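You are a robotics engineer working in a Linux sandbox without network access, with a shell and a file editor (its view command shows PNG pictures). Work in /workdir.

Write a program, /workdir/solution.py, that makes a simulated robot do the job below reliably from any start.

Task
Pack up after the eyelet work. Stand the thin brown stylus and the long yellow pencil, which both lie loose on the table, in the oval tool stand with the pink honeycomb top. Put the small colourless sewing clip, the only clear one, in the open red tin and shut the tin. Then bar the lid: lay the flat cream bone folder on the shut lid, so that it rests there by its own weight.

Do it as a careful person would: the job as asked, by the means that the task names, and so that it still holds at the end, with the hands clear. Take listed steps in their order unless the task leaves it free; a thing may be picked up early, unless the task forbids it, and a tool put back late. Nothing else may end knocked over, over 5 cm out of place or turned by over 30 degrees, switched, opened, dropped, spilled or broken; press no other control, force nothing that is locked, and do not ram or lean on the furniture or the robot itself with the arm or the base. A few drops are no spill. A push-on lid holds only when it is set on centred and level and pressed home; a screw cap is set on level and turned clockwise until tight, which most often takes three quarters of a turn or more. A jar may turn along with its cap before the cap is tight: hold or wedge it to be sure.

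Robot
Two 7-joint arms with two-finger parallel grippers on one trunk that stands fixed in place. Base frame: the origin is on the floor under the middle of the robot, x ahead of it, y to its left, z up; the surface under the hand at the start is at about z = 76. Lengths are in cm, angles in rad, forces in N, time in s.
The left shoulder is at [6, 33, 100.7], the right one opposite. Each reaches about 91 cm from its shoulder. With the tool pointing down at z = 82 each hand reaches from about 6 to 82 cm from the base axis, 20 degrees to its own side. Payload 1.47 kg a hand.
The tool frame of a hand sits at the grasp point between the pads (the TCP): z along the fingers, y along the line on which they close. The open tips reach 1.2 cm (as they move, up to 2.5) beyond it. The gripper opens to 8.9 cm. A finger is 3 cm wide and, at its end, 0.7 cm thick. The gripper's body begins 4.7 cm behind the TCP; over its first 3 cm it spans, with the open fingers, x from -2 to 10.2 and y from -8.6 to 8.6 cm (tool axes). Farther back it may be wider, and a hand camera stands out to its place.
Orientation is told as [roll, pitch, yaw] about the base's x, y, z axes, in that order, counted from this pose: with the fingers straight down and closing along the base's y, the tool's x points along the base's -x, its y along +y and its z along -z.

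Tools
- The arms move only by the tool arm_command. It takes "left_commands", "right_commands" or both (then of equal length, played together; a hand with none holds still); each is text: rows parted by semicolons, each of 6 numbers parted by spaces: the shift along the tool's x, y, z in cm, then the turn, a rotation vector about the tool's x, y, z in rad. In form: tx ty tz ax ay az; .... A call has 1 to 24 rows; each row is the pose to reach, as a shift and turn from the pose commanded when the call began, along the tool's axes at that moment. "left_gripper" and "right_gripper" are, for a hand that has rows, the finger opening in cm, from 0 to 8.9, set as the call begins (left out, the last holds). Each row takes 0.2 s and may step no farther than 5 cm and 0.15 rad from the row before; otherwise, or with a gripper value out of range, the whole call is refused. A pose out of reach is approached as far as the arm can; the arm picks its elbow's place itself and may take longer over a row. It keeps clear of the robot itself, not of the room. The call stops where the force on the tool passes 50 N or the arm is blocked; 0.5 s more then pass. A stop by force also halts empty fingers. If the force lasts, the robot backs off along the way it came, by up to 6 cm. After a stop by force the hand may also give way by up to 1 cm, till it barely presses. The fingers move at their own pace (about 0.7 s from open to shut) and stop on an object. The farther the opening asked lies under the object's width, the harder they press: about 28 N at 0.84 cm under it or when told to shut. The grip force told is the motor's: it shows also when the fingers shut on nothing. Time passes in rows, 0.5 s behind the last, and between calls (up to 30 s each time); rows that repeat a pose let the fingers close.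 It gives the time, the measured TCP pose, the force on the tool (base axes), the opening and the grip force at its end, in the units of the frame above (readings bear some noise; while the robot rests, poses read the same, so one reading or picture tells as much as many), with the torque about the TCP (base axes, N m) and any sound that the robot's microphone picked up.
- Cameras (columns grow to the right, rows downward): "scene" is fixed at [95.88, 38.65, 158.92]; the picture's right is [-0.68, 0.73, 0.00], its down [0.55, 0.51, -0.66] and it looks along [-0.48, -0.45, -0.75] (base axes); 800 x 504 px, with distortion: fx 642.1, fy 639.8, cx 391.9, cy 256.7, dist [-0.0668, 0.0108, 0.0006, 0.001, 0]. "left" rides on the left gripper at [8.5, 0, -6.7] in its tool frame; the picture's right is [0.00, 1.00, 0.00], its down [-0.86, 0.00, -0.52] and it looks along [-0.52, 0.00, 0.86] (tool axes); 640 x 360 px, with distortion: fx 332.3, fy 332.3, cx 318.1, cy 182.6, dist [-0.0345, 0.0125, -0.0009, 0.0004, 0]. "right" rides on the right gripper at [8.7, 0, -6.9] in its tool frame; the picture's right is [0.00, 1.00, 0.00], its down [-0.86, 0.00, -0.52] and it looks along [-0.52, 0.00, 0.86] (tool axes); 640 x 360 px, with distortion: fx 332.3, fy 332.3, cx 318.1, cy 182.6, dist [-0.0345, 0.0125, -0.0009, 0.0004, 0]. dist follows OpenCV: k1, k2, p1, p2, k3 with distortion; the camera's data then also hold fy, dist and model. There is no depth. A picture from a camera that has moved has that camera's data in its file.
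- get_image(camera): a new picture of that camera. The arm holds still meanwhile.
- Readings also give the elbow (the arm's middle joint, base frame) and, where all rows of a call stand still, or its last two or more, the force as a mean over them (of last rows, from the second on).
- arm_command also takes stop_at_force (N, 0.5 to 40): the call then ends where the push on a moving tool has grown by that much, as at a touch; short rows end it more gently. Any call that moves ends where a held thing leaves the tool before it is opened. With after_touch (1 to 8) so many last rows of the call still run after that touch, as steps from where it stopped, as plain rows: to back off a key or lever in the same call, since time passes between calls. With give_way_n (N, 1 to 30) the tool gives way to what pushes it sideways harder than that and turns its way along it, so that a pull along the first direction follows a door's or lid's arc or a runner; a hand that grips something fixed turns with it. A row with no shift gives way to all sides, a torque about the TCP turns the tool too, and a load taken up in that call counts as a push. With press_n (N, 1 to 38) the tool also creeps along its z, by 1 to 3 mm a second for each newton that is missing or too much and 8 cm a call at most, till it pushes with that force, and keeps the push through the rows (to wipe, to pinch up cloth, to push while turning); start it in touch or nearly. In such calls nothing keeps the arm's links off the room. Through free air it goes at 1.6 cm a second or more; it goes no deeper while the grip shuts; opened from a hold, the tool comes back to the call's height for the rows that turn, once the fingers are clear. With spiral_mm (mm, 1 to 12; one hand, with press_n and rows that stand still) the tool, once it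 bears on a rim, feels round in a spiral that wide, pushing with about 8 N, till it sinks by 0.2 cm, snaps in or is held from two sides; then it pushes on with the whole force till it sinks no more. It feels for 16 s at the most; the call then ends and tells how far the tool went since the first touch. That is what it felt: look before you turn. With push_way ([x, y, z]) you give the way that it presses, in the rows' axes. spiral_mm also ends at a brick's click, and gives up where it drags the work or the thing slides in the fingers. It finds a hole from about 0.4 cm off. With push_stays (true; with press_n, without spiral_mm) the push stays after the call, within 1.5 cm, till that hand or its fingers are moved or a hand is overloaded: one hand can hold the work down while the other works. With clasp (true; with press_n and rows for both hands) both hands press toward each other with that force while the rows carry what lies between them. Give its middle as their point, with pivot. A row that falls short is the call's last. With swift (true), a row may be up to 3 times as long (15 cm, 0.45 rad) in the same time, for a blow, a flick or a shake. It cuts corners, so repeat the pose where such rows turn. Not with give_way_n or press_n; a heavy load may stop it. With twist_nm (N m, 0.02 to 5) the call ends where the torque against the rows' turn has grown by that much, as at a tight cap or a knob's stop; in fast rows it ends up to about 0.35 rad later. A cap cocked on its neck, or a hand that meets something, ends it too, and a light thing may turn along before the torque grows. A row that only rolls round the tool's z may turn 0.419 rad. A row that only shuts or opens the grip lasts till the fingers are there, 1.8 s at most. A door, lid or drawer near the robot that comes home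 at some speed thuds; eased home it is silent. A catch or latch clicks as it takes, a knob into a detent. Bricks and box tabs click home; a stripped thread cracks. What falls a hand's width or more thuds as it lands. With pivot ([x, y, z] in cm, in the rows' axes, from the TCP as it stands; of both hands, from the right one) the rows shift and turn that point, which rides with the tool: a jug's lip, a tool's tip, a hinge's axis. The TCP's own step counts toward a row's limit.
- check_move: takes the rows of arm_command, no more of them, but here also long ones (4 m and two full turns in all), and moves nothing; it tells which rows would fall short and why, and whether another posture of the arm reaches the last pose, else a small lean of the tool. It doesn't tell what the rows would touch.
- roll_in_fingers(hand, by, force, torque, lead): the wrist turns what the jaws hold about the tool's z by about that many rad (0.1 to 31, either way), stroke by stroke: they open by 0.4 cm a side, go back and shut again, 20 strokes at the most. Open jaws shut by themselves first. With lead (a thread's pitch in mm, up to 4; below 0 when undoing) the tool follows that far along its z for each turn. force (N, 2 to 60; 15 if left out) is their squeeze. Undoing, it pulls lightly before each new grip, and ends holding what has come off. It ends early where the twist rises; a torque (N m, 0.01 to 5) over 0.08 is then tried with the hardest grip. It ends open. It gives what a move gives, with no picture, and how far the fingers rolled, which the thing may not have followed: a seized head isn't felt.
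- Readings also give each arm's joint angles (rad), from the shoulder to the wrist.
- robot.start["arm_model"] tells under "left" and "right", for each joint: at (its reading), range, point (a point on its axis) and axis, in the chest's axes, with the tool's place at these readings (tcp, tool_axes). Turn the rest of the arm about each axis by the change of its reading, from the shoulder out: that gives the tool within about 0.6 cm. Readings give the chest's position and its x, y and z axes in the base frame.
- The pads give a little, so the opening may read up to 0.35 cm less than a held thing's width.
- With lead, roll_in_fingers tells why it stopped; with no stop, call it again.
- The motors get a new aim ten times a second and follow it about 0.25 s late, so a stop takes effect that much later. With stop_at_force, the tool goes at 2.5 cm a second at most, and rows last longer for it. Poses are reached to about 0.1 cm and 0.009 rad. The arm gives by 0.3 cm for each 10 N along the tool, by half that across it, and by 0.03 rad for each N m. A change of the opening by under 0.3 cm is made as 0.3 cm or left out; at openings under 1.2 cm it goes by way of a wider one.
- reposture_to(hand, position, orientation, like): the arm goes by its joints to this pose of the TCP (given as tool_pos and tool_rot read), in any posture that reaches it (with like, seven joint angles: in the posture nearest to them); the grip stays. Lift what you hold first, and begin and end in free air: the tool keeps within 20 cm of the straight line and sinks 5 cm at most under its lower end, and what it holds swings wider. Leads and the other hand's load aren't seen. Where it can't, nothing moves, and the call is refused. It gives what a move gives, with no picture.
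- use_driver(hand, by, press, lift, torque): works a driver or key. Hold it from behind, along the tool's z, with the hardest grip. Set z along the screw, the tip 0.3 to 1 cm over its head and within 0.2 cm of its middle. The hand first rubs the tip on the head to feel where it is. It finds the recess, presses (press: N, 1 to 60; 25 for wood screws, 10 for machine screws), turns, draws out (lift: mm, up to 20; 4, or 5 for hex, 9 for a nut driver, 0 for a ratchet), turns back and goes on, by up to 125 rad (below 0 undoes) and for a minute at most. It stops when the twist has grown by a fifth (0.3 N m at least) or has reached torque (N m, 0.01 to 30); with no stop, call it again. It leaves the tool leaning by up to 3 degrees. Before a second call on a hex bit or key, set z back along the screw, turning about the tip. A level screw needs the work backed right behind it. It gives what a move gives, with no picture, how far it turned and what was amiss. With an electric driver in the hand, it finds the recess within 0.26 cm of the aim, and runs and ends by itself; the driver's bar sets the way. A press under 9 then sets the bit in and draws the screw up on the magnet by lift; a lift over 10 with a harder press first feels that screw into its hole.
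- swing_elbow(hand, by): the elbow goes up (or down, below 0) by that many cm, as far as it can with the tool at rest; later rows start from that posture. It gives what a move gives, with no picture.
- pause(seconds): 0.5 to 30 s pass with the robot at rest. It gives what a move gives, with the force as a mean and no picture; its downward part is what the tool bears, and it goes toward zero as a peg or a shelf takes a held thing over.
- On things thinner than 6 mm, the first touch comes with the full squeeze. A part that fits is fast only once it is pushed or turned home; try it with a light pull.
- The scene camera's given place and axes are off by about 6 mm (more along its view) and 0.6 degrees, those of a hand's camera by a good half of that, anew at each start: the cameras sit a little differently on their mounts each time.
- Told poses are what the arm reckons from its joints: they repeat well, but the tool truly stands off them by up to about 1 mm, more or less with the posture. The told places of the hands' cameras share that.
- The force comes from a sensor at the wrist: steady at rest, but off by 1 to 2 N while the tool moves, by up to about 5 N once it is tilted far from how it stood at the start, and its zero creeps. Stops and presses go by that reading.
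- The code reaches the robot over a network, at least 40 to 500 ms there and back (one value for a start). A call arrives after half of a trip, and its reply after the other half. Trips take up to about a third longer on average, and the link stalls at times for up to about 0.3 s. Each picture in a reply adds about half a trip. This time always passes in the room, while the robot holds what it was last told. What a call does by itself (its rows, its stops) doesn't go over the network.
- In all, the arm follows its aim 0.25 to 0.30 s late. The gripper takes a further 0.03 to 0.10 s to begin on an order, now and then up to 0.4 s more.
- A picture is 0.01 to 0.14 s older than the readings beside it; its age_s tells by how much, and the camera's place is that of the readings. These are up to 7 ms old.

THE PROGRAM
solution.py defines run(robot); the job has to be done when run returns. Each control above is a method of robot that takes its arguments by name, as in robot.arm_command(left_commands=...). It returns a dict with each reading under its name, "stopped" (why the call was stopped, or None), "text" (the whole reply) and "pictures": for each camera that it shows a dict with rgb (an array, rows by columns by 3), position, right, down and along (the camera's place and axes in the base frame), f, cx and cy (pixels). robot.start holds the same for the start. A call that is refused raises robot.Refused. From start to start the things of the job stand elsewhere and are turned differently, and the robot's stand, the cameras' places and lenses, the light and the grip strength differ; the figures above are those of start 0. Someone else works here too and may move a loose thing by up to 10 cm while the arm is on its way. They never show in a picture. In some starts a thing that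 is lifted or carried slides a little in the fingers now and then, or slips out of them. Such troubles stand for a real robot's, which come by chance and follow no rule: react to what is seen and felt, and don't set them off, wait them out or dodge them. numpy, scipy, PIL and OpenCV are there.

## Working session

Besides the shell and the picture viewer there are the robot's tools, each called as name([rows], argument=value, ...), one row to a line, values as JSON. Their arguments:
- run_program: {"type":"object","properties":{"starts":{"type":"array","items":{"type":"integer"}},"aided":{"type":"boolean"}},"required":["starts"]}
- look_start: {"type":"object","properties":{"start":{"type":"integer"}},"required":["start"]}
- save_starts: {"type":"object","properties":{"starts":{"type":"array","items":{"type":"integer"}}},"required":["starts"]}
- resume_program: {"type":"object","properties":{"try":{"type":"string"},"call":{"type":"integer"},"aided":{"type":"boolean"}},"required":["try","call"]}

Start 0 reads:
t: 0.0
left_tool_pos: [39.53, 23.98, 105.2]
left_tool_rot: [0.0, 0.002, -0.002]
left_wrist_force: [0.0, 0.0, 0.0]
left_torque: [0.0, 0.0, 0.0]
left_width: 8.88
left_finger_force: 0.1
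left_joint angles: [0.84, -0.51, -0.452, 2.22, -0.218, 1.391, -2.665]
left_elbow: [0.91, 42.11, 128.59]
right_tool_pos: [38.02, -9.34, 107.97]
right_tool_rot: [0.0, 0.0, 0.0]
right_wrist_force: [0.0, 0.0, 0.0]
right_torque: [0.0, 0.0, 0.0]
right_width: 8.88
right_finger_force: 0.0
right_joint angles: [0.841, -0.278, -0.175, 2.0, -0.049, 1.415, -2.461]
right_elbow: [4.59, -35.9, 130.32]
chest position: [0.01, 0.01, 100.72]
chest axes: [[1.0, -0.0002, 0.0], [0.0002, 1.0, 0.0], [0.0, 0.0, 1.0]]
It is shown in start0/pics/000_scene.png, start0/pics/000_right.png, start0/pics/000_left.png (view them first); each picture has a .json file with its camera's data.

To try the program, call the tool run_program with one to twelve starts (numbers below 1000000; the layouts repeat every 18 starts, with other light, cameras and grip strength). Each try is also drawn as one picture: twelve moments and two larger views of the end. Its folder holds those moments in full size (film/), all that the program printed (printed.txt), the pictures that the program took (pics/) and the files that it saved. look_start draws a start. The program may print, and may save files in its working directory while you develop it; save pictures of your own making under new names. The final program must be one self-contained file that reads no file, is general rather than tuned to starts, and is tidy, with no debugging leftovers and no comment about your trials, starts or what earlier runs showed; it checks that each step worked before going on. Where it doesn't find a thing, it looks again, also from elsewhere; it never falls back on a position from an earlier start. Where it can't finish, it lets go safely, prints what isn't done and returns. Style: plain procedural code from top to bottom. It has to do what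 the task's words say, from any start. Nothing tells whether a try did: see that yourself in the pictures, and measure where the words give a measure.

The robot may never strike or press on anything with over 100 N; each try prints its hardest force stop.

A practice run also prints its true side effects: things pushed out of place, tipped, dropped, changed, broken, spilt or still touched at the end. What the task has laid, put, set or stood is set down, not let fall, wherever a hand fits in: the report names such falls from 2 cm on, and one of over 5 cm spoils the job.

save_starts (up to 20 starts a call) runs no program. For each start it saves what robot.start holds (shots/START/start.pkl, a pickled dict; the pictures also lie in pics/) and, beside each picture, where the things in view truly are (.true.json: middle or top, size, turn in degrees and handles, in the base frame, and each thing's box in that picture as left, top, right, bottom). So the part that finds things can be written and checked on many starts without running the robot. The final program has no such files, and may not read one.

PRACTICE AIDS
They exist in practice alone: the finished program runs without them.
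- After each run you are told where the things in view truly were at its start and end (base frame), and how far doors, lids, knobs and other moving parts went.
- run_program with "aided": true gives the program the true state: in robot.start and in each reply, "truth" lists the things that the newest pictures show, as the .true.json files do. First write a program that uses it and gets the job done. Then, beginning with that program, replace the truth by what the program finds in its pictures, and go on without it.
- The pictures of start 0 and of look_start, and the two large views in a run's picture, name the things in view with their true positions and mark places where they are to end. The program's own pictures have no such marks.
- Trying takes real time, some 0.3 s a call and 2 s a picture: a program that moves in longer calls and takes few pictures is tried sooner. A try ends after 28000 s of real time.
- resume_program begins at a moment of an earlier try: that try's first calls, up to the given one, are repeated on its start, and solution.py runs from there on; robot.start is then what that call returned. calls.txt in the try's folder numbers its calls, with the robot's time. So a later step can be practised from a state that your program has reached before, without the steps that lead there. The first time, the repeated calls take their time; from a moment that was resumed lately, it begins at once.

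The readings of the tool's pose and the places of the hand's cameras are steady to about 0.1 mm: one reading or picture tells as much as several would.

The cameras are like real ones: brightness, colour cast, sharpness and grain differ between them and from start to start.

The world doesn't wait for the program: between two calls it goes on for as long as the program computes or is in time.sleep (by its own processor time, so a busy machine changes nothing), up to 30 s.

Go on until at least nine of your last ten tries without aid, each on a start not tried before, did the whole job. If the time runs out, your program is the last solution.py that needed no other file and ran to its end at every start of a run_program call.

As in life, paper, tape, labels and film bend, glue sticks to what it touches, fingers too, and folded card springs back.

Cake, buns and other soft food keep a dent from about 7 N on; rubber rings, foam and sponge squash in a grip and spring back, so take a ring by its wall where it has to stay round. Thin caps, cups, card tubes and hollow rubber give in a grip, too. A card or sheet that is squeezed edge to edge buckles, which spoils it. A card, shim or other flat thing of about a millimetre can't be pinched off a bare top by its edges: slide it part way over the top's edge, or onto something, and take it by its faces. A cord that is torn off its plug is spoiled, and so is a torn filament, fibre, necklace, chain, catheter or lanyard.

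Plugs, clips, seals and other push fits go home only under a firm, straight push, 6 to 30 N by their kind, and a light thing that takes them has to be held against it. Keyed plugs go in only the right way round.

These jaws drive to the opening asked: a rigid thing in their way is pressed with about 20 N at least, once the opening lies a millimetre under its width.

```bash
cd /workdir; ls -laR . | head -50; cat start0/pics/*.json; nproc; free -g; python3 -c "import numpy, scipy, cv2, PIL; print(numpy.__version__, scipy.__version__, cv2.__version__, PIL.__version__)"; pip list 2>/dev/null
```

```text
.:
total 16
drwxr-xr-x  4 agent agent 4096 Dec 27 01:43 .
drwxr-xr-x 22 root  root  4096 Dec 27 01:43 ..
drwxr-xr-x  2 agent agent 4096 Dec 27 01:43 pics
drwxr-xr-x  3 agent agent 4096 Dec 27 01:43 start0

./pics:
total 8
drwxr-xr-x 2 agent agent 4096 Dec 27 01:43 .
drwxr-xr-x 4 agent agent 4096 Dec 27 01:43 ..

./start0:
total 12
drwxr-xr-x 3 agent agent 4096 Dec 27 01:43 .
drwxr-xr-x 4 agent agent 4096 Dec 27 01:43 ..
drwxr-xr-x 2 agent agent 4096 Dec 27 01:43 pics

./start0/pics:
total 1256
drwxr-xr-x 2 agent agent   4096 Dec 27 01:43 .
drwxr-xr-x 3 agent agent   4096 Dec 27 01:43 ..
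-rw-r--r-- 1 agent agent    271 Jan  1  1970 000_left.json
-rw-r--r-- 1 agent agent 333748 Jan  1  1970 000_left.png
-rw-r--r-- 1 agent agent    271 Jan  1  1970 000_right.json
-rw-r--r-- 1 agent agent 348807 Jan  1  1970 000_right.png
-rw-r--r-- 1 agent agent    271 Jan  1  1970 000_scene.json
-rw-r--r-- 1 agent agent 576828 Jan  1  1970 000_scene.png
{"position": [31.02, 23.95, 111.94], "right": [0.0016, 1.0, 0.0004], "down": [0.8562, -0.0016, 0.5167], "along": [0.5167, -0.0006, -0.8562], "f": 332.3, "cx": 318.1, "cy": 182.6, "fy": 332.3, "dist": [-0.0345, 0.0125, -0.0009, 0.0004, 0], "model": "radial", "age_s": 0.1}{"position": [29.31, -9.38, 114.84], "right": [0.0001, 1.0, 0.0007], "down": [0.8555, -0.0005, 0.5178], "along": [0.5178, 0.0005, -0.8555], "f": 332.3, "cx": 318.1, "cy": 182.6, "fy": 332.3, "dist": [-0.0345, 0.0125, -0.0009, 0.0004, 0], "model": "radial", "age_s": 0.11}{"position": [95.88, 38.65, 158.92], "right": [-0.6834, 0.73, 0.0], "down": [0.5477, 0.5128, -0.6612], "along": [-0.4826, -0.4519, -0.7502], "f": 642.1, "cx": 391.9, "cy": 256.7, "fy": 639.8, "dist": [-0.0668, 0.0108, 0.0006, 0.001, 0], "model": "radial", "age_s": 0.108}2
               total        used        free      shared  buff/cache   available
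Mem:               3           0           3           0           0           3
Swap:              0           0           0
2.3.5 1.16.1 4.12.0 12.3.0
```

View /workdir/start0/pics/000_scene.png

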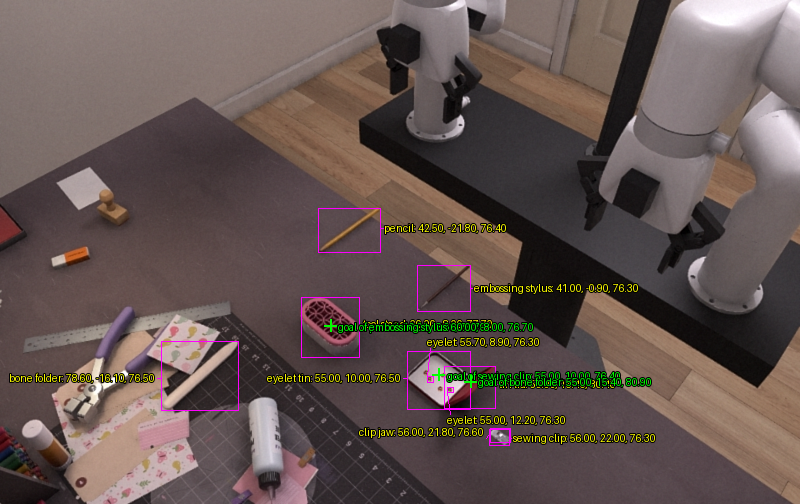

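View /workdir/start0/pics/000_right.png

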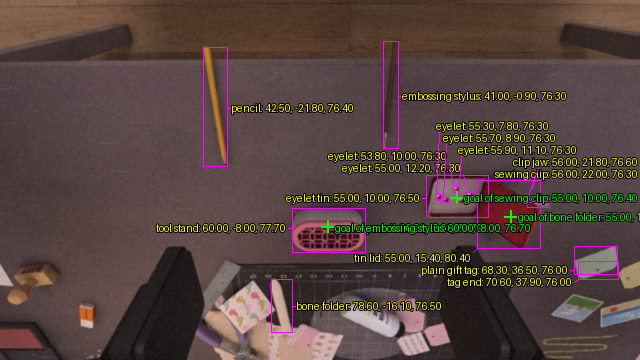

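View /workdir/start0/pics/000_left.png

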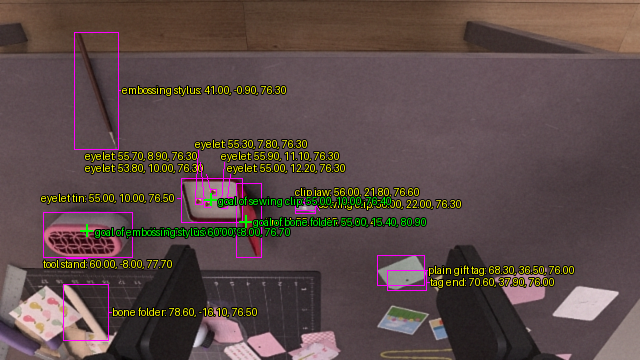

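save_starts(starts=[0,1,2,3,4,5,6,7,8,9,10,11,12,13,14,15,16,17])

```text
shots/0: start.pkl, pics/000_scene.true.json, pics/000_right.true.json, pics/000_left.true.json
shots/1: start.pkl, pics/000_scene.true.json, pics/000_right.true.json, pics/000_left.true.json
shots/2: start.pkl, pics/000_scene.true.json, pics/000_right.true.json, pics/000_left.true.json
shots/3: start.pkl, pics/000_scene.true.json, pics/000_right.true.json, pics/000_left.true.json
shots/4: start.pkl, pics/000_scene.true.json, pics/000_right.true.json, pics/000_left.true.json
shots/5: start.pkl, pics/000_scene.true.json, pics/000_right.true.json, pics/000_left.true.json
shots/6: start.pkl, pics/000_scene.true.json, pics/000_right.true.json, pics/000_left.true.json
shots/7: start.pkl, pics/000_scene.true.json, pics/000_right.true.json, pics/000_left.true.json
shots/8: start.pkl, pics/000_scene.true.json, pics/000_right.true.json, pics/000_left.true.json
shots/9: start.pkl, pics/000_scene.true.json, pics/000_right.true.json, pics/000_left.true.json
shots/10: start.pkl, pics/000_scene.true.json, pics/000_right.true.json, pics/000_left.true.json
shots/11: start.pkl, pics/000_scene.true.json, pics/000_right.true.json, pics/000_left.true.json
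shots/12: start.pkl, pics/000_scene.true.json, pics/000_right.true.json, pics/000_left.true.json
shots/13: start.pkl, pics/000_scene.true.json, pics/000_right.true.json, pics/000_left.true.json
shots/14: start.pkl, pics/000_scene.true.json, pics/000_right.true.json, pics/000_left.true.json
shots/15: start.pkl, pics/000_scene.true.json, pics/000_right.true.json, pics/000_left.true.json
shots/16: start.pkl, pics/000_scene.true.json, pics/000_right.true.json, pics/000_left.true.json
shots/17: start.pkl, pics/000_scene.true.json, pics/000_right.true.json, pics/000_left.true.json
```

```bash
cd /workdir; ls -R shots/0; cat shots/0/pics/000_scene.true.json; echo; cat shots/0/pics/000_left.true.json; echo; python3 -c "
import pickle
s=pickle.load(open('shots/0/start.pkl','rb'))
for k,v in s.items():
    if k=='pictures':
        for c,p in v.items(): print(c,{a:(b if a!='rgb' else b.shape) for a,b in p.items()})
    else: print(k,repr(v))
"
```

```text
shots/0:
pics
start.pkl

shots/0/pics:
000_left.json
000_left.png
000_left.true.json
000_right.json
000_right.png
000_right.true.json
000_scene.json
000_scene.png
000_scene.true.json
{"time_s": 0.0, "things": [{"name": "pencil", "centre": [42.5, -21.8, 76.4], "size": [0.7, 0.7, 15.0], "yaw": -90.0, "tilt": 90, "foot_top_z": [76.0, 76.7], "box": [318, 208, 380, 252]}, {"name": "tool stand", "centre": [60.0, -8.0, 77.7], "size": [10.3, 5.4, 3.4], "yaw": -90.0, "tilt": 0, "foot_top_z": [76.0, 79.4], "box": [301, 297, 359, 357]}, {"name": "embossing stylus", "centre": [41.0, -0.9, 76.3], "size": [0.6, 0.6, 13.0], "yaw": -90.0, "tilt": 90, "foot_top_z": [76.0, 76.6], "box": [417, 265, 470, 311]}, {"name": "sewing clip", "centre": [56.0, 22.0, 76.3], "size": [2.7, 1.0, 0.6], "yaw": -90.0, "tilt": 0, "foot_top_z": [76.0, 76.6], "box":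 [489, 429, 509, 445]}, {"name": "eyelet tin", "centre": [55.0, 10.0, 76.5], "size": [7.4, 6.5, 1.0], "yaw": -90.0, "tilt": 0, "foot_top_z": [76.0, 77.0], "box": [407, 351, 470, 409]}, {"name": "tin lid", "centre": [55.0, 15.4, 80.4], "handles": [[55.0, 16.9, 83.8]], "moves": "turns", "axis": [-1.0, 0.0, 0.0], "pivot": [55.0, 13.7, 77.1], "now": 115.0, "shut_open": [0.0, 115.0], "box": [444, 366, 495, 408]}, {"name": "bone folder", "centre": [78.6, -16.1, 76.5], "size": [14.5, 1.8, 0.6], "yaw": -174.0, "tilt": 0, "foot_top_z": [76.2, 76.8], "box": [161, 341, 238, 410]}, {"name": "clip jaw", "centre": [56.0, 21.8, 76.6], "moves": "turns", "axis": [-1.0, 0.0, 0.0], "pivot": [56.0, 22.4, 76.5], "now": -0.0, "shut_open": [0.0, 32.0], "box": [490, 428, 510, 442]}, {"name": "eyelet", "centre": [55.0, 12.2, 76.3], "size": [0.8, 0.8, 0.4], "yaw": -53.0, "tilt": 0, "foot_top_z": [76.1, 76.6], "box": [447, 387, 453, 392]}, {"name": "eyelet", "centre": [53.8, 10.0, 76.3], "size": [0.8, 0.8, 0.4], "yaw": -53.0, "tilt": 0, "foot_top_z": [76.1, 76.6]}, {"name": "eyelet", "centre": [55.9, 11.1, 76.3], "size": [0.8, 0.8, 0.4], "yaw": -53.0, "tilt": 0, "foot_top_z": [76.1, 76.6]}, {"name": "eyelet", "centre": [55.7, 8.9, 76.3], "size": [0.8, 0.8, 0.4], "yaw": -53.0, "tilt": 0, "foot_top_z": [76.1, 76.6], "box": [427, 376, 433, 382]}, {"name": "eyelet", "centre": [55.3, 7.8, 76.3], "size": [0.8, 0.8, 0.4], "yaw": -53.0, "tilt": 0, "foot_top_z": [76.1, 76.6]}, {"name": "plain gift tag", "centre": [68.3, 36.5, 76.0], "size": [6.3, 3.7, 0.0], "yaw": 121.0, "tilt": 0, "foot_top_z": [76.0, 76.0]}, {"name": "tag end", "centre": [70.6, 37.9, 76.0], "moves": "turns", "axis": [0.51, -0.86, 0.0], "pivot": [69.8, 37.5, 76.0], "now": 0.0, "shut_open": [0.0, 80.0]}]}
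{"time_s": 0.0, "things": [{"name": "pencil", "centre": [42.5, -21.8, 76.4], "size": [0.7, 0.7, 15.0], "yaw": -90.0, "tilt": 90, "foot_top_z": [76.0, 76.7]}, {"name": "tool stand", "centre": [60.0, -8.0, 77.7], "size": [10.3, 5.4, 3.4], "yaw": -90.0, "tilt": 0, "foot_top_z": [76.0, 79.4], "box": [43, 212, 132, 257]}, {"name": "embossing stylus", "centre": [41.0, -0.9, 76.3], "size": [0.6, 0.6, 13.0], "yaw": -90.0, "tilt": 90, "foot_top_z": [76.0, 76.6], "box": [74, 32, 118, 149]}, {"name": "sewing clip", "centre": [56.0, 22.0, 76.3], "size": [2.7, 1.0, 0.6], "yaw": -90.0, "tilt": 0, "foot_top_z": [76.0, 76.6], "box": [295, 202, 315, 210]}, {"name": "eyelet tin", "centre": [55.0, 10.0, 76.5], "size": [7.4, 6.5, 1.0], "yaw": -90.0, "tilt": 0, "foot_top_z": [76.0, 77.0], "box": [181, 178, 242, 222]}, {"name": "tin lid", "centre": [55.0, 15.4, 80.4], "handles": [[55.0, 16.9, 83.8]], "moves": "turns", "axis": [-1.0, 0.0, 0.0], "pivot": [55.0, 13.7, 77.1], "now": 115.0, "shut_open": [0.0, 115.0], "box": [236, 183, 261, 257]}, {"name": "bone folder", "centre": [78.6, -16.1, 76.5], "size": [14.5, 1.8, 0.6], "yaw": -174.0, "tilt": 0, "foot_top_z": [76.2, 76.8], "box": [63, 284, 108, 340]}, {"name": "clip jaw", "centre": [56.0, 21.8, 76.6], "moves": "turns", "axis": [-1.0, 0.0, 0.0], "pivot": [56.0, 22.4, 76.5], "now": -0.0, "shut_open": [0.0, 32.0], "box": [295, 203, 315, 213]}, {"name": "eyelet", "centre": [55.0, 12.2, 76.3], "size": [0.8, 0.8, 0.4], "yaw": -53.0, "tilt": 0, "foot_top_z": [76.1, 76.6], "box": [227, 197, 234, 203]}, {"name": "eyelet", "centre": [53.8, 10.0, 76.3], "size": [0.8, 0.8, 0.4], "yaw": -53.0, "tilt": 0, "foot_top_z": [76.1, 76.6], "box": [210, 189, 216, 195]}, {"name": "eyelet", "centre": [55.9, 11.1, 76.3], "size": [0.8, 0.8, 0.4], "yaw": -53.0, "tilt":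 0, "foot_top_z": [76.1, 76.6], "box": [221, 202, 227, 208]}, {"name": "eyelet", "centre": [55.7, 8.9, 76.3], "size": [0.8, 0.8, 0.4], "yaw": -53.0, "tilt": 0, "foot_top_z": [76.1, 76.6], "box": [204, 201, 210, 207]}, {"name": "eyelet", "centre": [55.3, 7.8, 76.3], "size": [0.8, 0.8, 0.4], "yaw": -53.0, "tilt": 0, "foot_top_z": [76.1, 76.6], "box": [195, 198, 202, 204]}, {"name": "plain gift tag", "centre": [68.3, 36.5, 76.0], "size": [6.3, 3.7, 0.0], "yaw": 121.0, "tilt": 0, "foot_top_z": [76.0, 76.0], "box": [377, 255, 424, 285]}, {"name": "tag end", "centre": [70.6, 37.9, 76.0], "moves": "turns", "axis": [0.51, -0.86, 0.0], "pivot": [69.8, 37.5, 76.0], "now": 0.0, "shut_open": [0.0, 80.0], "box": [387, 270, 426, 290]}]}
stopped None
text 't: 0.0\nleft_tool_pos: [39.53, 23.98, 105.2]\nleft_tool_rot: [0.0, 0.002, -0.002]\nleft_wrist_force: [0.0, 0.0, 0.0]\nleft_torque: [0.0, 0.0, 0.0]\nleft_width: 8.88\nleft_finger_force: 0.1\nleft_joint angles: [0.84, -0.51, -0.452, 2.22, -0.218, 1.391, -2.665]\nleft_elbow: [0.91, 42.11, 128.59]\nright_tool_pos: [38.02, -9.34, 107.97]\nright_tool_rot: [0.0, 0.0, 0.0]\nright_wrist_force: [0.0, 0.0, 0.0]\nright_torque: [0.0, 0.0, 0.0]\nright_width: 8.88\nright_finger_force: 0.0\nright_joint angles: [0.841, -0.278, -0.175, 2.0, -0.049, 1.415, -2.461]\nright_elbow: [4.59, -35.9, 130.32]\nchest position: [0.01, 0.01, 100.72]\nchest axes: [[1.0, -0.0002, 0.0], [0.0002, 1.0, 0.0], [0.0, 0.0, 1.0]]'
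t 0.0
left_tool_pos [39.53, 23.98, 105.2]
left_tool_rot [0.0, 0.002, -0.002]
left_wrist_force [0.0, 0.0, 0.0]
left_torque [0.0, 0.0, 0.0]
left_width 8.88
left_finger_force 0.1
left_joint angles [0.84, -0.51, -0.452, 2.22, -0.218, 1.391, -2.665]
left_elbow [0.91, 42.11, 128.59]
right_tool_pos [38.02, -9.34, 107.97]
right_tool_rot [0.0, 0.0, 0.0]
right_wrist_force [0.0, 0.0, 0.0]
right_torque [0.0, 0.0, 0.0]
right_width 8.88
right_finger_force 0.0
right_joint angles [0.841, -0.278, -0.175, 2.0, -0.049, 1.415, -2.461]
right_elbow [4.59, -35.9, 130.32]
chest position [0.01, 0.01, 100.72]
chest axes [[1.0, -0.0002, 0.0], [0.0002, 1.0, 0.0], [0.0, 0.0, 1.0]]
scene {'position': array([ 95.88,  38.65, 158.92]), 'right': array([-0.6834,  0.73  ,  0.    ]), 'down': array([ 0.5477,  0.5128, -0.6612]), 'along': array([-0.4826, -0.4519, -0.7502]), 'f': 642.1, 'cx': 391.9, 'cy': 256.7, 'fy': 639.8, 'dist': array([-0.0668,  0.0108,  0.0006,  0.001 ,  0.    ]), 'model': 'radial', 'age_s': 0.108, 'rgb': (504, 800, 3)}
right {'position': array([ 29.31,  -9.38, 114.84]), 'right': array([1.e-04, 1.e+00, 7.e-04]), 'down': array([ 8.555e-01, -5.000e-04,  5.178e-01]), 'along': array([ 5.178e-01,  5.000e-04, -8.555e-01]), 'f': 332.3, 'cx': 318.1, 'cy': 182.6, 'fy': 332.3, 'dist': array([-0.0345,  0.0125, -0.0009,  0.0004,  0.    ]), 'model': 'radial', 'age_s': 0.11, 'rgb': (360, 640, 3)}
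left {'position': array([ 31.02,  23.95, 111.94]), 'right': array([1.6e-03, 1.0e+00, 4.0e-04]), 'down': array([ 0.8562, -0.0016,  0.5167]), 'along': array([ 5.167e-01, -6.000e-04, -8.562e-01]), 'f': 332.3, 'cx': 318.1, 'cy': 182.6, 'fy': 332.3, 'dist': array([-0.0345,  0.0125, -0.0009,  0.0004,  0.    ]), 'model': 'radial', 'age_s': 0.1, 'rgb': (360, 640, 3)}
arm_model {'left': {'at': [0.83898, -0.50946, -0.45239, 2.22093, -0.21799, 1.39155, -2.66564], 'range': [[-3.05433, 3.05433], [-2.02458, 2.05949], [-3.05433, 3.05433], [-0.05236, 3.15905], [-3.05433, 3.05433], [-1.65806, 3.10669], [-3.05433, 3.05433]], 'point': [[6.0, 33.0, 0.0], [6.0, 33.0, 0.0], [-3.55, 43.63, 25.58], [0.91, 42.1, 27.88], [32.82, 27.48, 29.19], [32.82, 27.48, 29.19], [39.56, 23.99, 19.48]], 'axis': [[0.0, 0.0, -1.0], [0.7439, 0.6683, 0.0], [0.3259, -0.3628, -0.873], [0.4141, 0.8849, -0.2132], [-0.8738, 0.4521, 0.1793], [0.4594, 0.8882, -0.0005], [0.0012, -0.0001, 1.0]], 'slides': [False, False, False, False, False, False, False], 'tcp': [39.54, 23.99, 4.5], 'tool_axes': [[-1.0, 0.0014, 0.0012], [0.0014, 1.0, 0.0001], [-0.0012, 0.0001, -1.0]]}, 'right': {'at': [0.8409, -0.27733, -0.17418, 1.99945, -0.048, 1.41564, -2.46109], 'range': [[-3.05433, 3.05433], [-2.02458, 2.05949], [-3.05433, 3.05433], [-0.05236, 3.15905], [-3.05433, 3.05433], [-1.65806, 3.10669], [-3.05433, 3.05433]], 'point': [[6.0, -33.0, 0.0], [6.0, -33.0, 0.0], [0.65, -38.98, 28.18], [4.65, -35.88, 29.6], [32.11, -14.12, 31.95], [32.11, -14.12, 31.95], [38.01, -9.34, 22.25]], 'axis': [[0.0, 0.0, 1.0], [-0.7453, 0.6668, 0.0], [-0.1825, -0.204, 0.9618], [-0.6228, 0.7809, 0.0475], [0.7678, 0.6217, -0.1545], [-0.6293, 0.7772, 0.0], [0.0, 0.0, -1.0]], 'slides': [False, False, False, False, False, False, False], 'tcp': [38.01, -9.34, 7.27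], 'tool_axes': [[-1.0, -0.0002, 0.0], [-0.0002, 1.0, 0.0], [0.0, 0.0, -1.0]]}}
```

View /workdir/shots/0/pics/000_scene.png

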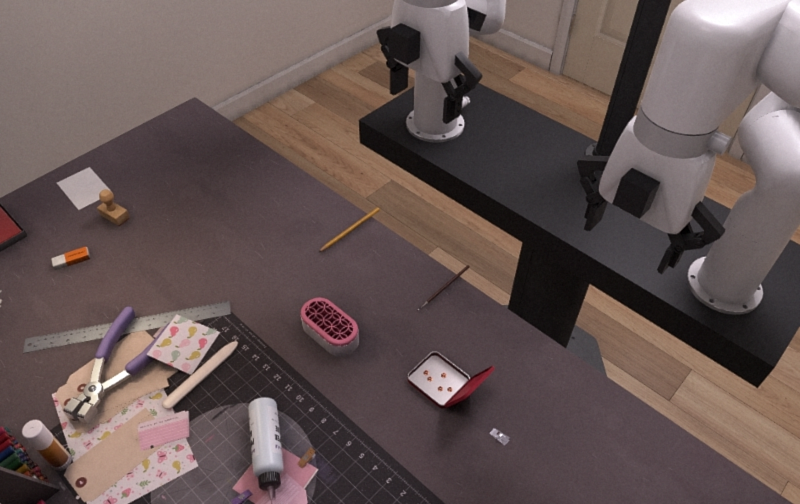

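```bash
cd /workdir; mkdir -p dev; cat > dev/tab.py <<'E'
import json,pickle,sys,glob,os
for s in sorted(int(x) for x in os.listdir('shots')):
    T=json.load(open(f'shots/{s}/pics/000_scene.true.json'))['things']
    st=pickle.load(open(f'shots/{s}/start.pkl','rb'))
    print('start',s,'L',st['left_tool_pos'],st['left_tool_rot'],'R',st['right_tool_pos'],'cam',st['pictures']['scene']['position'],st['pictures']['scene']['f'], st['chest position'])
    for t in T:
        if t['name'] in('eyelet','tag end','clip jaw'):continue
        print('   ',t['name'],t['centre'],t.get('size',''),t.get('yaw',''),t.get('tilt',''),t.get('foot_top_z',''),t.get('pivot',''),t.get('now',''),t.get('axis',''),'' if 'box' in t else 'NOBOX')
E
python3 dev/tab.py
python3 -c "
from PIL import Image
for k in range(3):
    im=Image.new('RGB',(1600,1512))
    for i in range(6):
        im.paste(Image.open(f'shots/{k*6+i}/pics/000_scene.png'),((i%2)*800,(i//2)*504))
    im.save(f'dev/m{k}.png')
"
```

```text
start 0 L [39.53, 23.98, 105.2] [0.0, 0.002, -0.002] R [38.02, -9.34, 107.97] cam [ 95.88  38.65 158.92] 642.1 [0.01, 0.01, 100.72]
    pencil [42.5, -21.8, 76.4] [0.7, 0.7, 15.0] -90.0 90 [76.0, 76.7]    
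    tool stand [60.0, -8.0, 77.7] [10.3, 5.4, 3.4] -90.0 0 [76.0, 79.4]    
    embossing stylus [41.0, -0.9, 76.3] [0.6, 0.6, 13.0] -90.0 90 [76.0, 76.6]    
    sewing clip [56.0, 22.0, 76.3] [2.7, 1.0, 0.6] -90.0 0 [76.0, 76.6]    
    eyelet tin [55.0, 10.0, 76.5] [7.4, 6.5, 1.0] -90.0 0 [76.0, 77.0]    
    tin lid [55.0, 15.4, 80.4]     [55.0, 13.7, 77.1] 115.0 [-1.0, 0.0, 0.0] 
    bone folder [78.6, -16.1, 76.5] [14.5, 1.8, 0.6] -174.0 0 [76.2, 76.8]    
    plain gift tag [68.3, 36.5, 76.0] [6.3, 3.7, 0.0] 121.0 0 [76.0, 76.0]    NOBOX
start 1 L [45.31, 28.31, 101.34] [0.002, 0.0, 0.0] R [38.78, -5.45, 108.64] cam [ 84.52  31.71 163.77] 593.8 [0.01, -0.01, 100.71]
    pencil [32.5, -16.8, 76.4] [0.7, 0.7, 15.0] -90.0 90 [76.0, 76.7]    
    tool stand [50.0, -3.0, 77.7] [10.3, 5.4, 3.4] -90.0 0 [76.0, 79.4]    
    embossing stylus [31.0, 4.1, 76.3] [0.6, 0.6, 13.0] -90.0 90 [76.0, 76.6]    
    sewing clip [46.0, 27.0, 76.3] [2.7, 1.0, 0.6] -90.0 0 [76.0, 76.6]    
    eyelet tin [45.0, 15.0, 76.5] [7.4, 6.5, 1.0] -90.0 0 [76.0, 77.0]    
    tin lid [45.0, 20.4, 80.4]     [45.0, 18.7, 77.1] 115.0 [-1.0, 0.0, 0.0] 
    bone folder [68.6, -11.1, 76.5] [14.5, 1.8, 0.6] -174.0 0 [76.2, 76.8]    
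    plain gift tag [58.3, 41.5, 76.0] [6.3, 3.7, 0.0] 121.0 0 [76.0, 76.0]    NOBOX
start 2 L [38.17, 26.14, 108.81] [0.0, 0.0, 0.0] R [45.23, -9.89, 103.5] cam [103.84  27.6  154.34] 618.5 [-0.0, -0.01, 100.71]
    pencil [37.5, -16.8, 76.4] [0.7, 0.7, 15.0] -90.0 90 [76.0, 76.7]    
    tool stand [55.0, -3.0, 77.7] [10.3, 5.4, 3.4] -90.0 0 [76.0, 79.4]    
    embossing stylus [36.0, 4.1, 76.3] [0.6, 0.6, 13.0] -90.0 90 [76.0, 76.6]    
    sewing clip [51.0, 27.0, 76.3] [2.7, 1.0, 0.6] -90.0 0 [76.0, 76.6]    
    eyelet tin [50.0, 15.0, 76.5] [7.4, 6.5, 1.0] -90.0 0 [76.0, 77.0]    
    tin lid [50.0, 20.4, 80.4]     [50.0, 18.7, 77.1] 115.0 [-1.0, 0.0, 0.0] 
    bone folder [73.6, -11.1, 76.5] [14.5, 1.8, 0.6] -174.0 0 [76.2, 76.8]    
    pear card [72.5, -16.8, 77.6] [9.0, 7.2, 0.0] 23.0 22 [76.2, 79.0]    
    offcut card [72.9, -22.1, 76.0] [3.5, 2.3, 0.0] 19.0 0 [76.0, 76.0]    
    glue bottle [75.1, 6.4, 78.2] [3.8, 3.8, 14.8] 146.0 89 [76.2, 80.3]    
start 3 L [38.56, 6.83, 106.83] [0.0, 0.0, 0.0] R [40.1, -23.11, 104.42] cam [ 86.07  48.82 141.35] 642.1 [0.01, -0.01, 100.69]
    pencil [32.5, -31.8, 76.4] [0.7, 0.7, 15.0] -90.0 90 [76.0, 76.7]    
    tool stand [50.0, -18.0, 77.7] [10.3, 5.4, 3.4] -90.0 0 [76.0, 79.4]    
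    embossing stylus [31.0, -10.9, 76.3] [0.6, 0.6, 13.0] -90.0 90 [76.0, 76.6]    
    sewing clip [46.0, 12.0, 76.3] [2.7, 1.0, 0.6] -90.0 0 [76.0, 76.6]    
    eyelet tin [45.0, 0.0, 76.5] [7.4, 6.5, 1.0] -90.0 0 [76.0, 77.0]    
    tin lid [45.0, 5.4, 80.4]     [45.0, 3.7, 77.1] 115.0 [-1.0, 0.0, 0.0] 
    bone folder [68.6, -26.1, 76.5] [14.5, 1.8, 0.6] -174.0 0 [76.2, 76.8]    
    pear card [67.5, -31.8, 77.6] [9.0, 7.2, 0.0] 23.0 22 [76.2, 79.0]    
    glue bottle [70.1, -8.6, 78.2] [3.8, 3.8, 14.8] 146.0 89 [76.2, 80.3]    
    plain gift tag [58.3, 26.5, 76.0] [6.3, 3.7, 0.0] 121.0 0 [76.0, 76.0]    NOBOX
start 4 L [35.43, 29.75, 110.76] [0.0, 0.0, 0.0] R [38.46, -7.31, 106.76] cam [ 94.15  40.69 158.23] 603.7 [0.0, 0.01, 100.68]
    pencil [37.5, -11.8, 76.4] [0.7, 0.7, 15.0] -90.0 90 [76.0, 76.7]    
    tool stand [55.0, 2.0, 77.7] [10.3, 5.4, 3.4] -90.0 0 [76.0, 79.4]    
    embossing stylus [36.0, 9.1, 76.3] [0.6, 0.6, 13.0] -90.0 90 [76.0, 76.6]    
    sewing clip [51.0, 32.0, 76.3] [2.7, 1.0, 0.6] -90.0 0 [76.0, 76.6]    
    eyelet tin [50.0, 20.0, 76.5] [7.4, 6.5, 1.0] -90.0 0 [76.0, 77.0]    
    tin lid [50.0, 25.4, 80.4]     [50.0, 23.7, 77.1] 115.0 [-1.0, 0.0, 0.0] 
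    bone folder [73.6, -6.1, 76.5] [14.5, 1.8, 0.6] -174.0 0 [76.2, 76.8]    
start 5 L [36.35, 28.64, 108.41] [0.0, 0.0, -0.002] R [45.93, -5.77, 111.43] cam [ 36.49  82.07 137.03] 642.1 [0.0, -0.02, 100.72]
    pencil [42.5, -11.8, 76.4] [0.7, 0.7, 15.0] -90.0 90 [76.0, 76.7]    
    tool stand [60.0, 2.0, 77.7] [10.3, 5.4, 3.4] -90.0 0 [76.0, 79.4]    
    embossing stylus [41.0, 9.1, 76.3] [0.6, 0.6, 13.0] -90.0 90 [76.0, 76.6]    
    sewing clip [56.0, 32.0, 76.3] [2.7, 1.0, 0.6] -90.0 0 [76.0, 76.6]    
    eyelet tin [55.0, 20.0, 76.5] [7.4, 6.5, 1.0] -90.0 0 [76.0, 77.0]    
    tin lid [55.0, 25.4, 80.4]     [55.0, 23.7, 77.1] 115.0 [-1.0, 0.0, 0.0] 
    bone folder [78.6, -6.1, 76.5] [14.5, 1.8, 0.6] -174.0 0 [76.2, 76.8]    
start 6 L [34.68, 18.21, 110.35] [0.0, 0.0, 0.0] R [37.36, -11.72, 106.76] cam [105.15 -27.04 152.18] 542.4 [0.0, 0.0, 100.7]
    pencil [37.5, -21.8, 76.4] [0.7, 0.7, 15.0] -90.0 90 [76.0, 76.7]    
    tool stand [55.0, -8.0, 77.7] [10.3, 5.4, 3.4] -90.0 0 [76.0, 79.4]    
    embossing stylus [36.0, -0.9, 76.3] [0.6, 0.6, 13.0] -90.0 90 [76.0, 76.6]    
    sewing clip [51.0, 22.0, 76.3] [2.7, 1.0, 0.6] -90.0 0 [76.0, 76.6]    NOBOX
    eyelet tin [50.0, 10.0, 76.5] [7.4, 6.5, 1.0] -90.0 0 [76.0, 77.0]    
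    tin lid [50.0, 15.4, 80.4]     [50.0, 13.7, 77.1] 115.0 [-1.0, 0.0, 0.0] 
    bone folder [73.6, -16.1, 76.5] [14.5, 1.8, 0.6] -174.0 0 [76.2, 76.8]    
start 7 L [41.3, 20.77, 104.66] [0.0, 0.0, 0.0] R [34.03, -19.42, 111.02] cam [ 99.47  -8.26 163.76] 481.6 [-0.01, -0.0, 100.73]
    pencil [37.5, -26.8, 76.4] [0.7, 0.7, 15.0] -90.0 90 [76.0, 76.7]    
    tool stand [55.0, -13.0, 77.7] [10.3, 5.4, 3.4] -90.0 0 [76.0, 79.4]    
    embossing stylus [36.0, -5.9, 76.3] [0.6, 0.6, 13.0] -90.0 90 [76.0, 76.6]    
    sewing clip [51.0, 17.0, 76.3] [2.7, 1.0, 0.6] -90.0 0 [76.0, 76.6]    NOBOX
    eyelet tin [50.0, 5.0, 76.5] [7.4, 6.5, 1.0] -90.0 0 [76.0, 77.0]    
    tin lid [50.0, 10.4, 80.4]     [50.0, 8.7, 77.1] 115.0 [-1.0, 0.0, 0.0] 
    bone folder [73.6, -21.1, 76.5] [14.5, 1.8, 0.6] -174.0 0 [76.2, 76.8]    
    plain gift tag [63.3, 31.5, 76.0] [6.3, 3.7, 0.0] 121.0 0 [76.0, 76.0]    
    plain gift tag [66.0, 41.2, 76.0] [6.3, 3.7, 0.0] 38.0 0 [76.0, 76.0]    
start 8 L [42.51, 18.25, 104.05] [0.0, 0.0, 0.0] R [37.17, -12.28, 110.81] cam [ 98.8    2.42 159.43] 499.9 [0.01, -0.01, 100.71]
    pencil [32.5, -21.8, 76.4] [0.7, 0.7, 15.0] -90.0 90 [76.0, 76.7]    
    tool stand [50.0, -8.0, 77.7] [10.3, 5.4, 3.4] -90.0 0 [76.0, 79.4]    
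    embossing stylus [31.0, -0.9, 76.3] [0.6, 0.6, 13.0] -90.0 90 [76.0, 76.6]    
    sewing clip [46.0, 22.0, 76.3] [2.7, 1.0, 0.6] -90.0 0 [76.0, 76.6]    
    eyelet tin [45.0, 10.0, 76.5] [7.4, 6.5, 1.0] -90.0 0 [76.0, 77.0]    
    tin lid [45.0, 15.4, 80.4]     [45.0, 13.7, 77.1] 115.0 [-1.0, 0.0, 0.0] 
    bone folder [68.6, -16.1, 76.5] [14.5, 1.8, 0.6] -174.0 0 [76.2, 76.8]    
    plain gift tag [58.3, 36.5, 76.0] [6.3, 3.7, 0.0] 121.0 0 [76.0, 76.0]    
start 9 L [43.98, 26.18, 103.01] [0.002, 0.0, 0.0] R [37.86, -10.28, 107.95] cam [ 97.18  94.2  153.43] 642.1 [0.01, -0.01, 100.7]
    pencil [32.5, -16.8, 76.4] [0.7, 0.7, 15.0] -90.0 90 [76.0, 76.7]    
    tool stand [50.0, -3.0, 77.7] [10.3, 5.4, 3.4] -90.0 0 [76.0, 79.4]    
    embossing stylus [31.0, 4.1, 76.3] [0.6, 0.6, 13.0] -90.0 90 [76.0, 76.6]    
    sewing clip [46.0, 27.0, 76.3] [2.7, 1.0, 0.6] -90.0 0 [76.0, 76.6]    
    eyelet tin [45.0, 15.0, 76.5] [7.4, 6.5, 1.0] -90.0 0 [76.0, 77.0]    
    tin lid [45.0, 20.4, 80.4]     [45.0, 18.7, 77.1] 115.0 [-1.0, 0.0, 0.0] 
    bone folder [68.6, -11.1, 76.5] [14.5, 1.8, 0.6] -174.0 0 [76.2, 76.8]    
    plain gift tag [58.3, 41.5, 76.0] [6.3, 3.7, 0.0] 121.0 0 [76.0, 76.0]    
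start 10 L [33.68, 19.98, 111.53] [0.0, 0.0, 0.0] R [44.46, -12.79, 101.17] cam [113.82 -18.   154.98] 501.0 [-0.01, -0.0, 100.71]
    pencil [47.5, -16.7, 76.4] [0.7, 0.7, 15.0] -90.0 90 [76.0, 76.7]    
    tool stand [65.0, -3.0, 77.7] [10.3, 5.4, 3.4] -90.0 0 [76.0, 79.4]    
    embossing stylus [46.0, 4.1, 76.3] [0.6, 0.6, 13.0] -90.0 90 [76.0, 76.6]    
    sewing clip [61.0, 27.0, 76.3] [2.7, 1.0, 0.6] -90.0 0 [76.0, 76.6]    NOBOX
    eyelet tin [60.0, 15.0, 76.5] [7.4, 6.5, 1.0] -90.0 0 [76.0, 77.0]    
    tin lid [60.0, 20.4, 80.4]     [60.0, 18.8, 77.1] 115.0 [-1.0, 0.0, 0.0] 
    bone folder [83.6, -11.1, 76.5] [14.5, 1.8, 0.6] -174.0 0 [76.2, 76.8]    
    pear card [82.5, -16.8, 77.6] [9.0, 7.2, 0.0] 23.0 22 [76.2, 79.0]    
start 11 L [41.59, 20.29, 105.02] [0.0, 0.0, 0.0] R [35.67, -16.18, 111.43] cam [ 94.61 -52.4  144.03] 488.2 [0.01, 0.02, 100.69]
    pencil [37.5, -21.7, 76.4] [0.7, 0.7, 15.0] -90.0 90 [76.0, 76.7]    
    tool stand [55.0, -8.0, 77.7] [10.3, 5.4, 3.4] -90.0 0 [76.0, 79.4]    
    embossing stylus [36.0, -0.9, 76.3] [0.6, 0.6, 13.0] -90.0 90 [76.0, 76.6]    
    sewing clip [51.0, 22.0, 76.3] [2.7, 1.0, 0.6] -90.0 0 [76.0, 76.6]    NOBOX
    eyelet tin [50.0, 10.0, 76.5] [7.4, 6.5, 1.0] -90.0 0 [76.0, 77.0]    
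    tin lid [50.0, 15.4, 80.4]     [50.0, 13.8, 77.1] 115.0 [-1.0, 0.0, 0.0] 
    bone folder [73.6, -16.1, 76.5] [14.5, 1.8, 0.6] -174.0 0 [76.2, 76.8]    
    plain gift tag [63.2, 36.5, 76.0] [6.3, 3.7, 0.0] 121.0 0 [76.0, 76.0]    
start 12 L [44.17, 13.82, 104.6] [0.0, 0.002, 0.0] R [43.21, -23.57, 107.37] cam [ 49.69  64.3  141.86] 642.1 [0.02, -0.01, 100.69]
    pencil [47.5, -31.8, 76.4] [0.7, 0.7, 15.0] -90.0 90 [76.0, 76.7]    
    tool stand [65.0, -18.0, 77.7] [10.3, 5.4, 3.4] -90.0 0 [76.0, 79.4]    
    embossing stylus [46.0, -10.9, 76.3] [0.6, 0.6, 13.0] -90.0 90 [76.0, 76.6]    
    sewing clip [61.0, 12.0, 76.3] [2.7, 1.0, 0.6] -90.0 0 [76.0, 76.6]    
    eyelet tin [60.0, 0.0, 76.5] [7.4, 6.5, 1.0] -90.0 0 [76.0, 77.0]    
    tin lid [60.0, 5.4, 80.4]     [60.0, 3.7, 77.1] 115.0 [-1.0, 0.0, 0.0] 
    bone folder [83.6, -26.1, 76.5] [14.5, 1.8, 0.6] -174.0 0 [76.2, 76.8]    
    plain gift tag [73.3, 26.5, 76.0] [6.3, 3.7, 0.0] 121.0 0 [76.0, 76.0]    
start 13 L [44.35, 13.23, 105.26] [0.0, 0.0, 0.0] R [41.54, -20.48, 103.23] cam [ 59.73  67.68 135.79] 642.1 [0.01, 0.02, 100.71]
    pencil [47.5, -31.8, 76.4] [0.7, 0.7, 15.0] -90.0 90 [76.0, 76.7]    
    tool stand [65.0, -18.0, 77.7] [10.3, 5.4, 3.4] -90.0 0 [76.0, 79.4]    
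    embossing stylus [46.0, -10.9, 76.3] [0.6, 0.6, 13.0] -90.0 90 [76.0, 76.6]    
    sewing clip [61.0, 12.0, 76.3] [2.7, 1.0, 0.6] -90.0 0 [76.0, 76.6]    
    eyelet tin [60.0, 0.0, 76.5] [7.4, 6.5, 1.0] -90.0 0 [76.0, 77.0]    
    tin lid [60.0, 5.4, 80.4]     [60.0, 3.7, 77.1] 115.0 [-1.0, 0.0, 0.0] 
    bone folder [83.6, -26.1, 76.5] [14.5, 1.8, 0.6] -174.0 0 [76.2, 76.8]    
    plain gift tag [73.3, 26.5, 76.0] [6.3, 3.7, 0.0] 121.0 0 [76.0, 76.0]    
start 14 L [37.66, 10.67, 109.94] [0.0, 0.0, 0.0] R [45.19, -29.86, 100.97] cam [ 97.21 -41.45 152.85] 468.5 [-0.0, 0.0, 100.7]
    pencil [32.5, -31.8, 76.4] [0.7, 0.7, 15.0] -90.0 90 [76.0, 76.7]    
    tool stand [50.0, -18.0, 77.7] [10.3, 5.4, 3.4] -90.0 0 [76.0, 79.4]    
    embossing stylus [31.0, -10.9, 76.3] [0.6, 0.6, 13.0] -90.0 90 [76.0, 76.6]    
    sewing clip [46.0, 12.0, 76.3] [2.7, 1.0, 0.6] -90.0 0 [76.0, 76.6]    NOBOX
    eyelet tin [45.0, 0.0, 76.5] [7.4, 6.5, 1.0] -90.0 0 [76.0, 77.0]    
    tin lid [45.0, 5.4, 80.4]     [45.0, 3.7, 77.1] 115.0 [-1.0, 0.0, 0.0] 
    bone folder [68.6, -26.1, 76.5] [14.5, 1.8, 0.6] -174.0 0 [76.2, 76.8]    
    pear card [67.5, -31.8, 77.6] [9.0, 7.2, 0.0] 23.0 22 [76.2, 79.0]    
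    offcut card [67.9, -37.1, 76.0] [3.5, 2.3, 0.0] 19.0 0 [76.0, 76.0]    
    ruler [71.6, -42.1, 76.2] [32.5, 2.8, 0.1] -33.0 1 [76.0, 76.3]    
start 15 L [44.97, 10.88, 105.5] [0.0, 0.0, -0.002] R [54.12, -35.55, 102.6] cam [108.5  -24.68 157.55] 475.5 [-0.01, 0.02, 100.7]
    pencil [42.5, -31.7, 76.4] [0.7, 0.7, 15.0] -90.0 90 [76.0, 76.7]    
    tool stand [60.0, -18.0, 77.7] [10.3, 5.4, 3.4] -90.0 0 [76.0, 79.4]    
    embossing stylus [41.0, -10.9, 76.3] [0.6, 0.6, 13.0] -90.0 90 [76.0, 76.6]    
    sewing clip [56.0, 12.0, 76.3] [2.7, 1.0, 0.6] -90.0 0 [76.0, 76.6]    NOBOX
    eyelet tin [55.0, 0.0, 76.5] [7.4, 6.5, 1.0] -90.0 0 [76.0, 77.0]    
    tin lid [55.0, 5.4, 80.4]     [55.0, 3.8, 77.1] 115.0 [-1.0, 0.0, 0.0] 
    bone folder [78.6, -26.1, 76.5] [14.5, 1.8, 0.6] -174.0 0 [76.2, 76.8]    
    pear card [77.5, -31.8, 77.6] [9.0, 7.2, 0.0] 23.0 22 [76.2, 79.0]    
    offcut card [77.9, -37.1, 76.0] [3.5, 2.3, 0.0] 19.0 0 [76.0, 76.0]    
    ruler [81.6, -42.1, 76.2] [32.5, 2.8, 0.1] -33.0 1 [76.0, 76.3]    
start 16 L [41.89, 19.67, 109.0] [0.0, 0.0, 0.0] R [44.33, -13.27, 105.17] cam [104.87 -54.05 186.6 ] 642.1 [-0.01, 0.02, 100.7]
    pencil [37.5, -21.8, 76.4] [0.7, 0.7, 15.0] -90.0 90 [76.0, 76.7]    
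    tool stand [55.0, -8.0, 77.7] [10.3, 5.4, 3.4] -90.0 0 [76.0, 79.4]    
    embossing stylus [36.0, -0.9, 76.3] [0.6, 0.6, 13.0] -90.0 90 [76.0, 76.6]    
    sewing clip [51.0, 22.0, 76.3] [2.7, 1.0, 0.6] -90.0 0 [76.0, 76.6]    NOBOX
    eyelet tin [50.0, 10.0, 76.5] [7.4, 6.5, 1.0] -90.0 0 [76.0, 77.0]    
    tin lid [50.0, 15.4, 80.4]     [50.0, 13.7, 77.1] 115.0 [-1.0, 0.0, 0.0] 
    bone folder [73.6, -16.1, 76.5] [14.5, 1.8, 0.6] -174.0 0 [76.2, 76.8]    
    pear card [72.5, -21.8, 77.6] [9.0, 7.2, 0.0] 23.0 22 [76.2, 79.0]    
    glue bottle [75.1, 1.4, 78.2] [3.8, 3.8, 14.8] 146.0 89 [76.2, 80.3]    
    plain gift tag [63.3, 36.5, 76.0] [6.3, 3.7, 0.0] 121.0 0 [76.0, 76.0]    
start 17 L [37.69, 10.37, 106.95] [0.0, 0.002, -0.002] R [38.25, -26.09, 105.81] cam [ 65.96  52.   151.29] 642.1 [-0.01, -0.02, 100.71]
    pencil [32.5, -31.8, 76.4] [0.7, 0.7, 15.0] -90.0 90 [76.0, 76.7]    
    tool stand [50.0, -18.0, 77.7] [10.3, 5.4, 3.4] -90.0 0 [76.0, 79.4]    
    embossing stylus [31.0, -10.9, 76.3] [0.6, 0.6, 13.0] -90.0 90 [76.0, 76.6]    
    sewing clip [46.0, 12.0, 76.3] [2.7, 1.0, 0.6] -90.0 0 [76.0, 76.6]    
    eyelet tin [45.0, 0.0, 76.5] [7.4, 6.5, 1.0] -90.0 0 [76.0, 77.0]    
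    tin lid [45.0, 5.4, 80.4]     [45.0, 3.7, 77.1] 115.0 [-1.0, 0.0, 0.0] 
    bone folder [68.6, -26.1, 76.5] [14.5, 1.8, 0.6] -174.0 0 [76.2, 76.8]    
    plain gift tag [58.3, 26.5, 76.0] [6.3, 3.7, 0.0] 121.0 0 [76.0, 76.0]    NOBOX
    pear card [67.5, -31.8, 77.6] [9.0, 7.2, 0.0] 23.0 22 [76.2, 79.0]    
```

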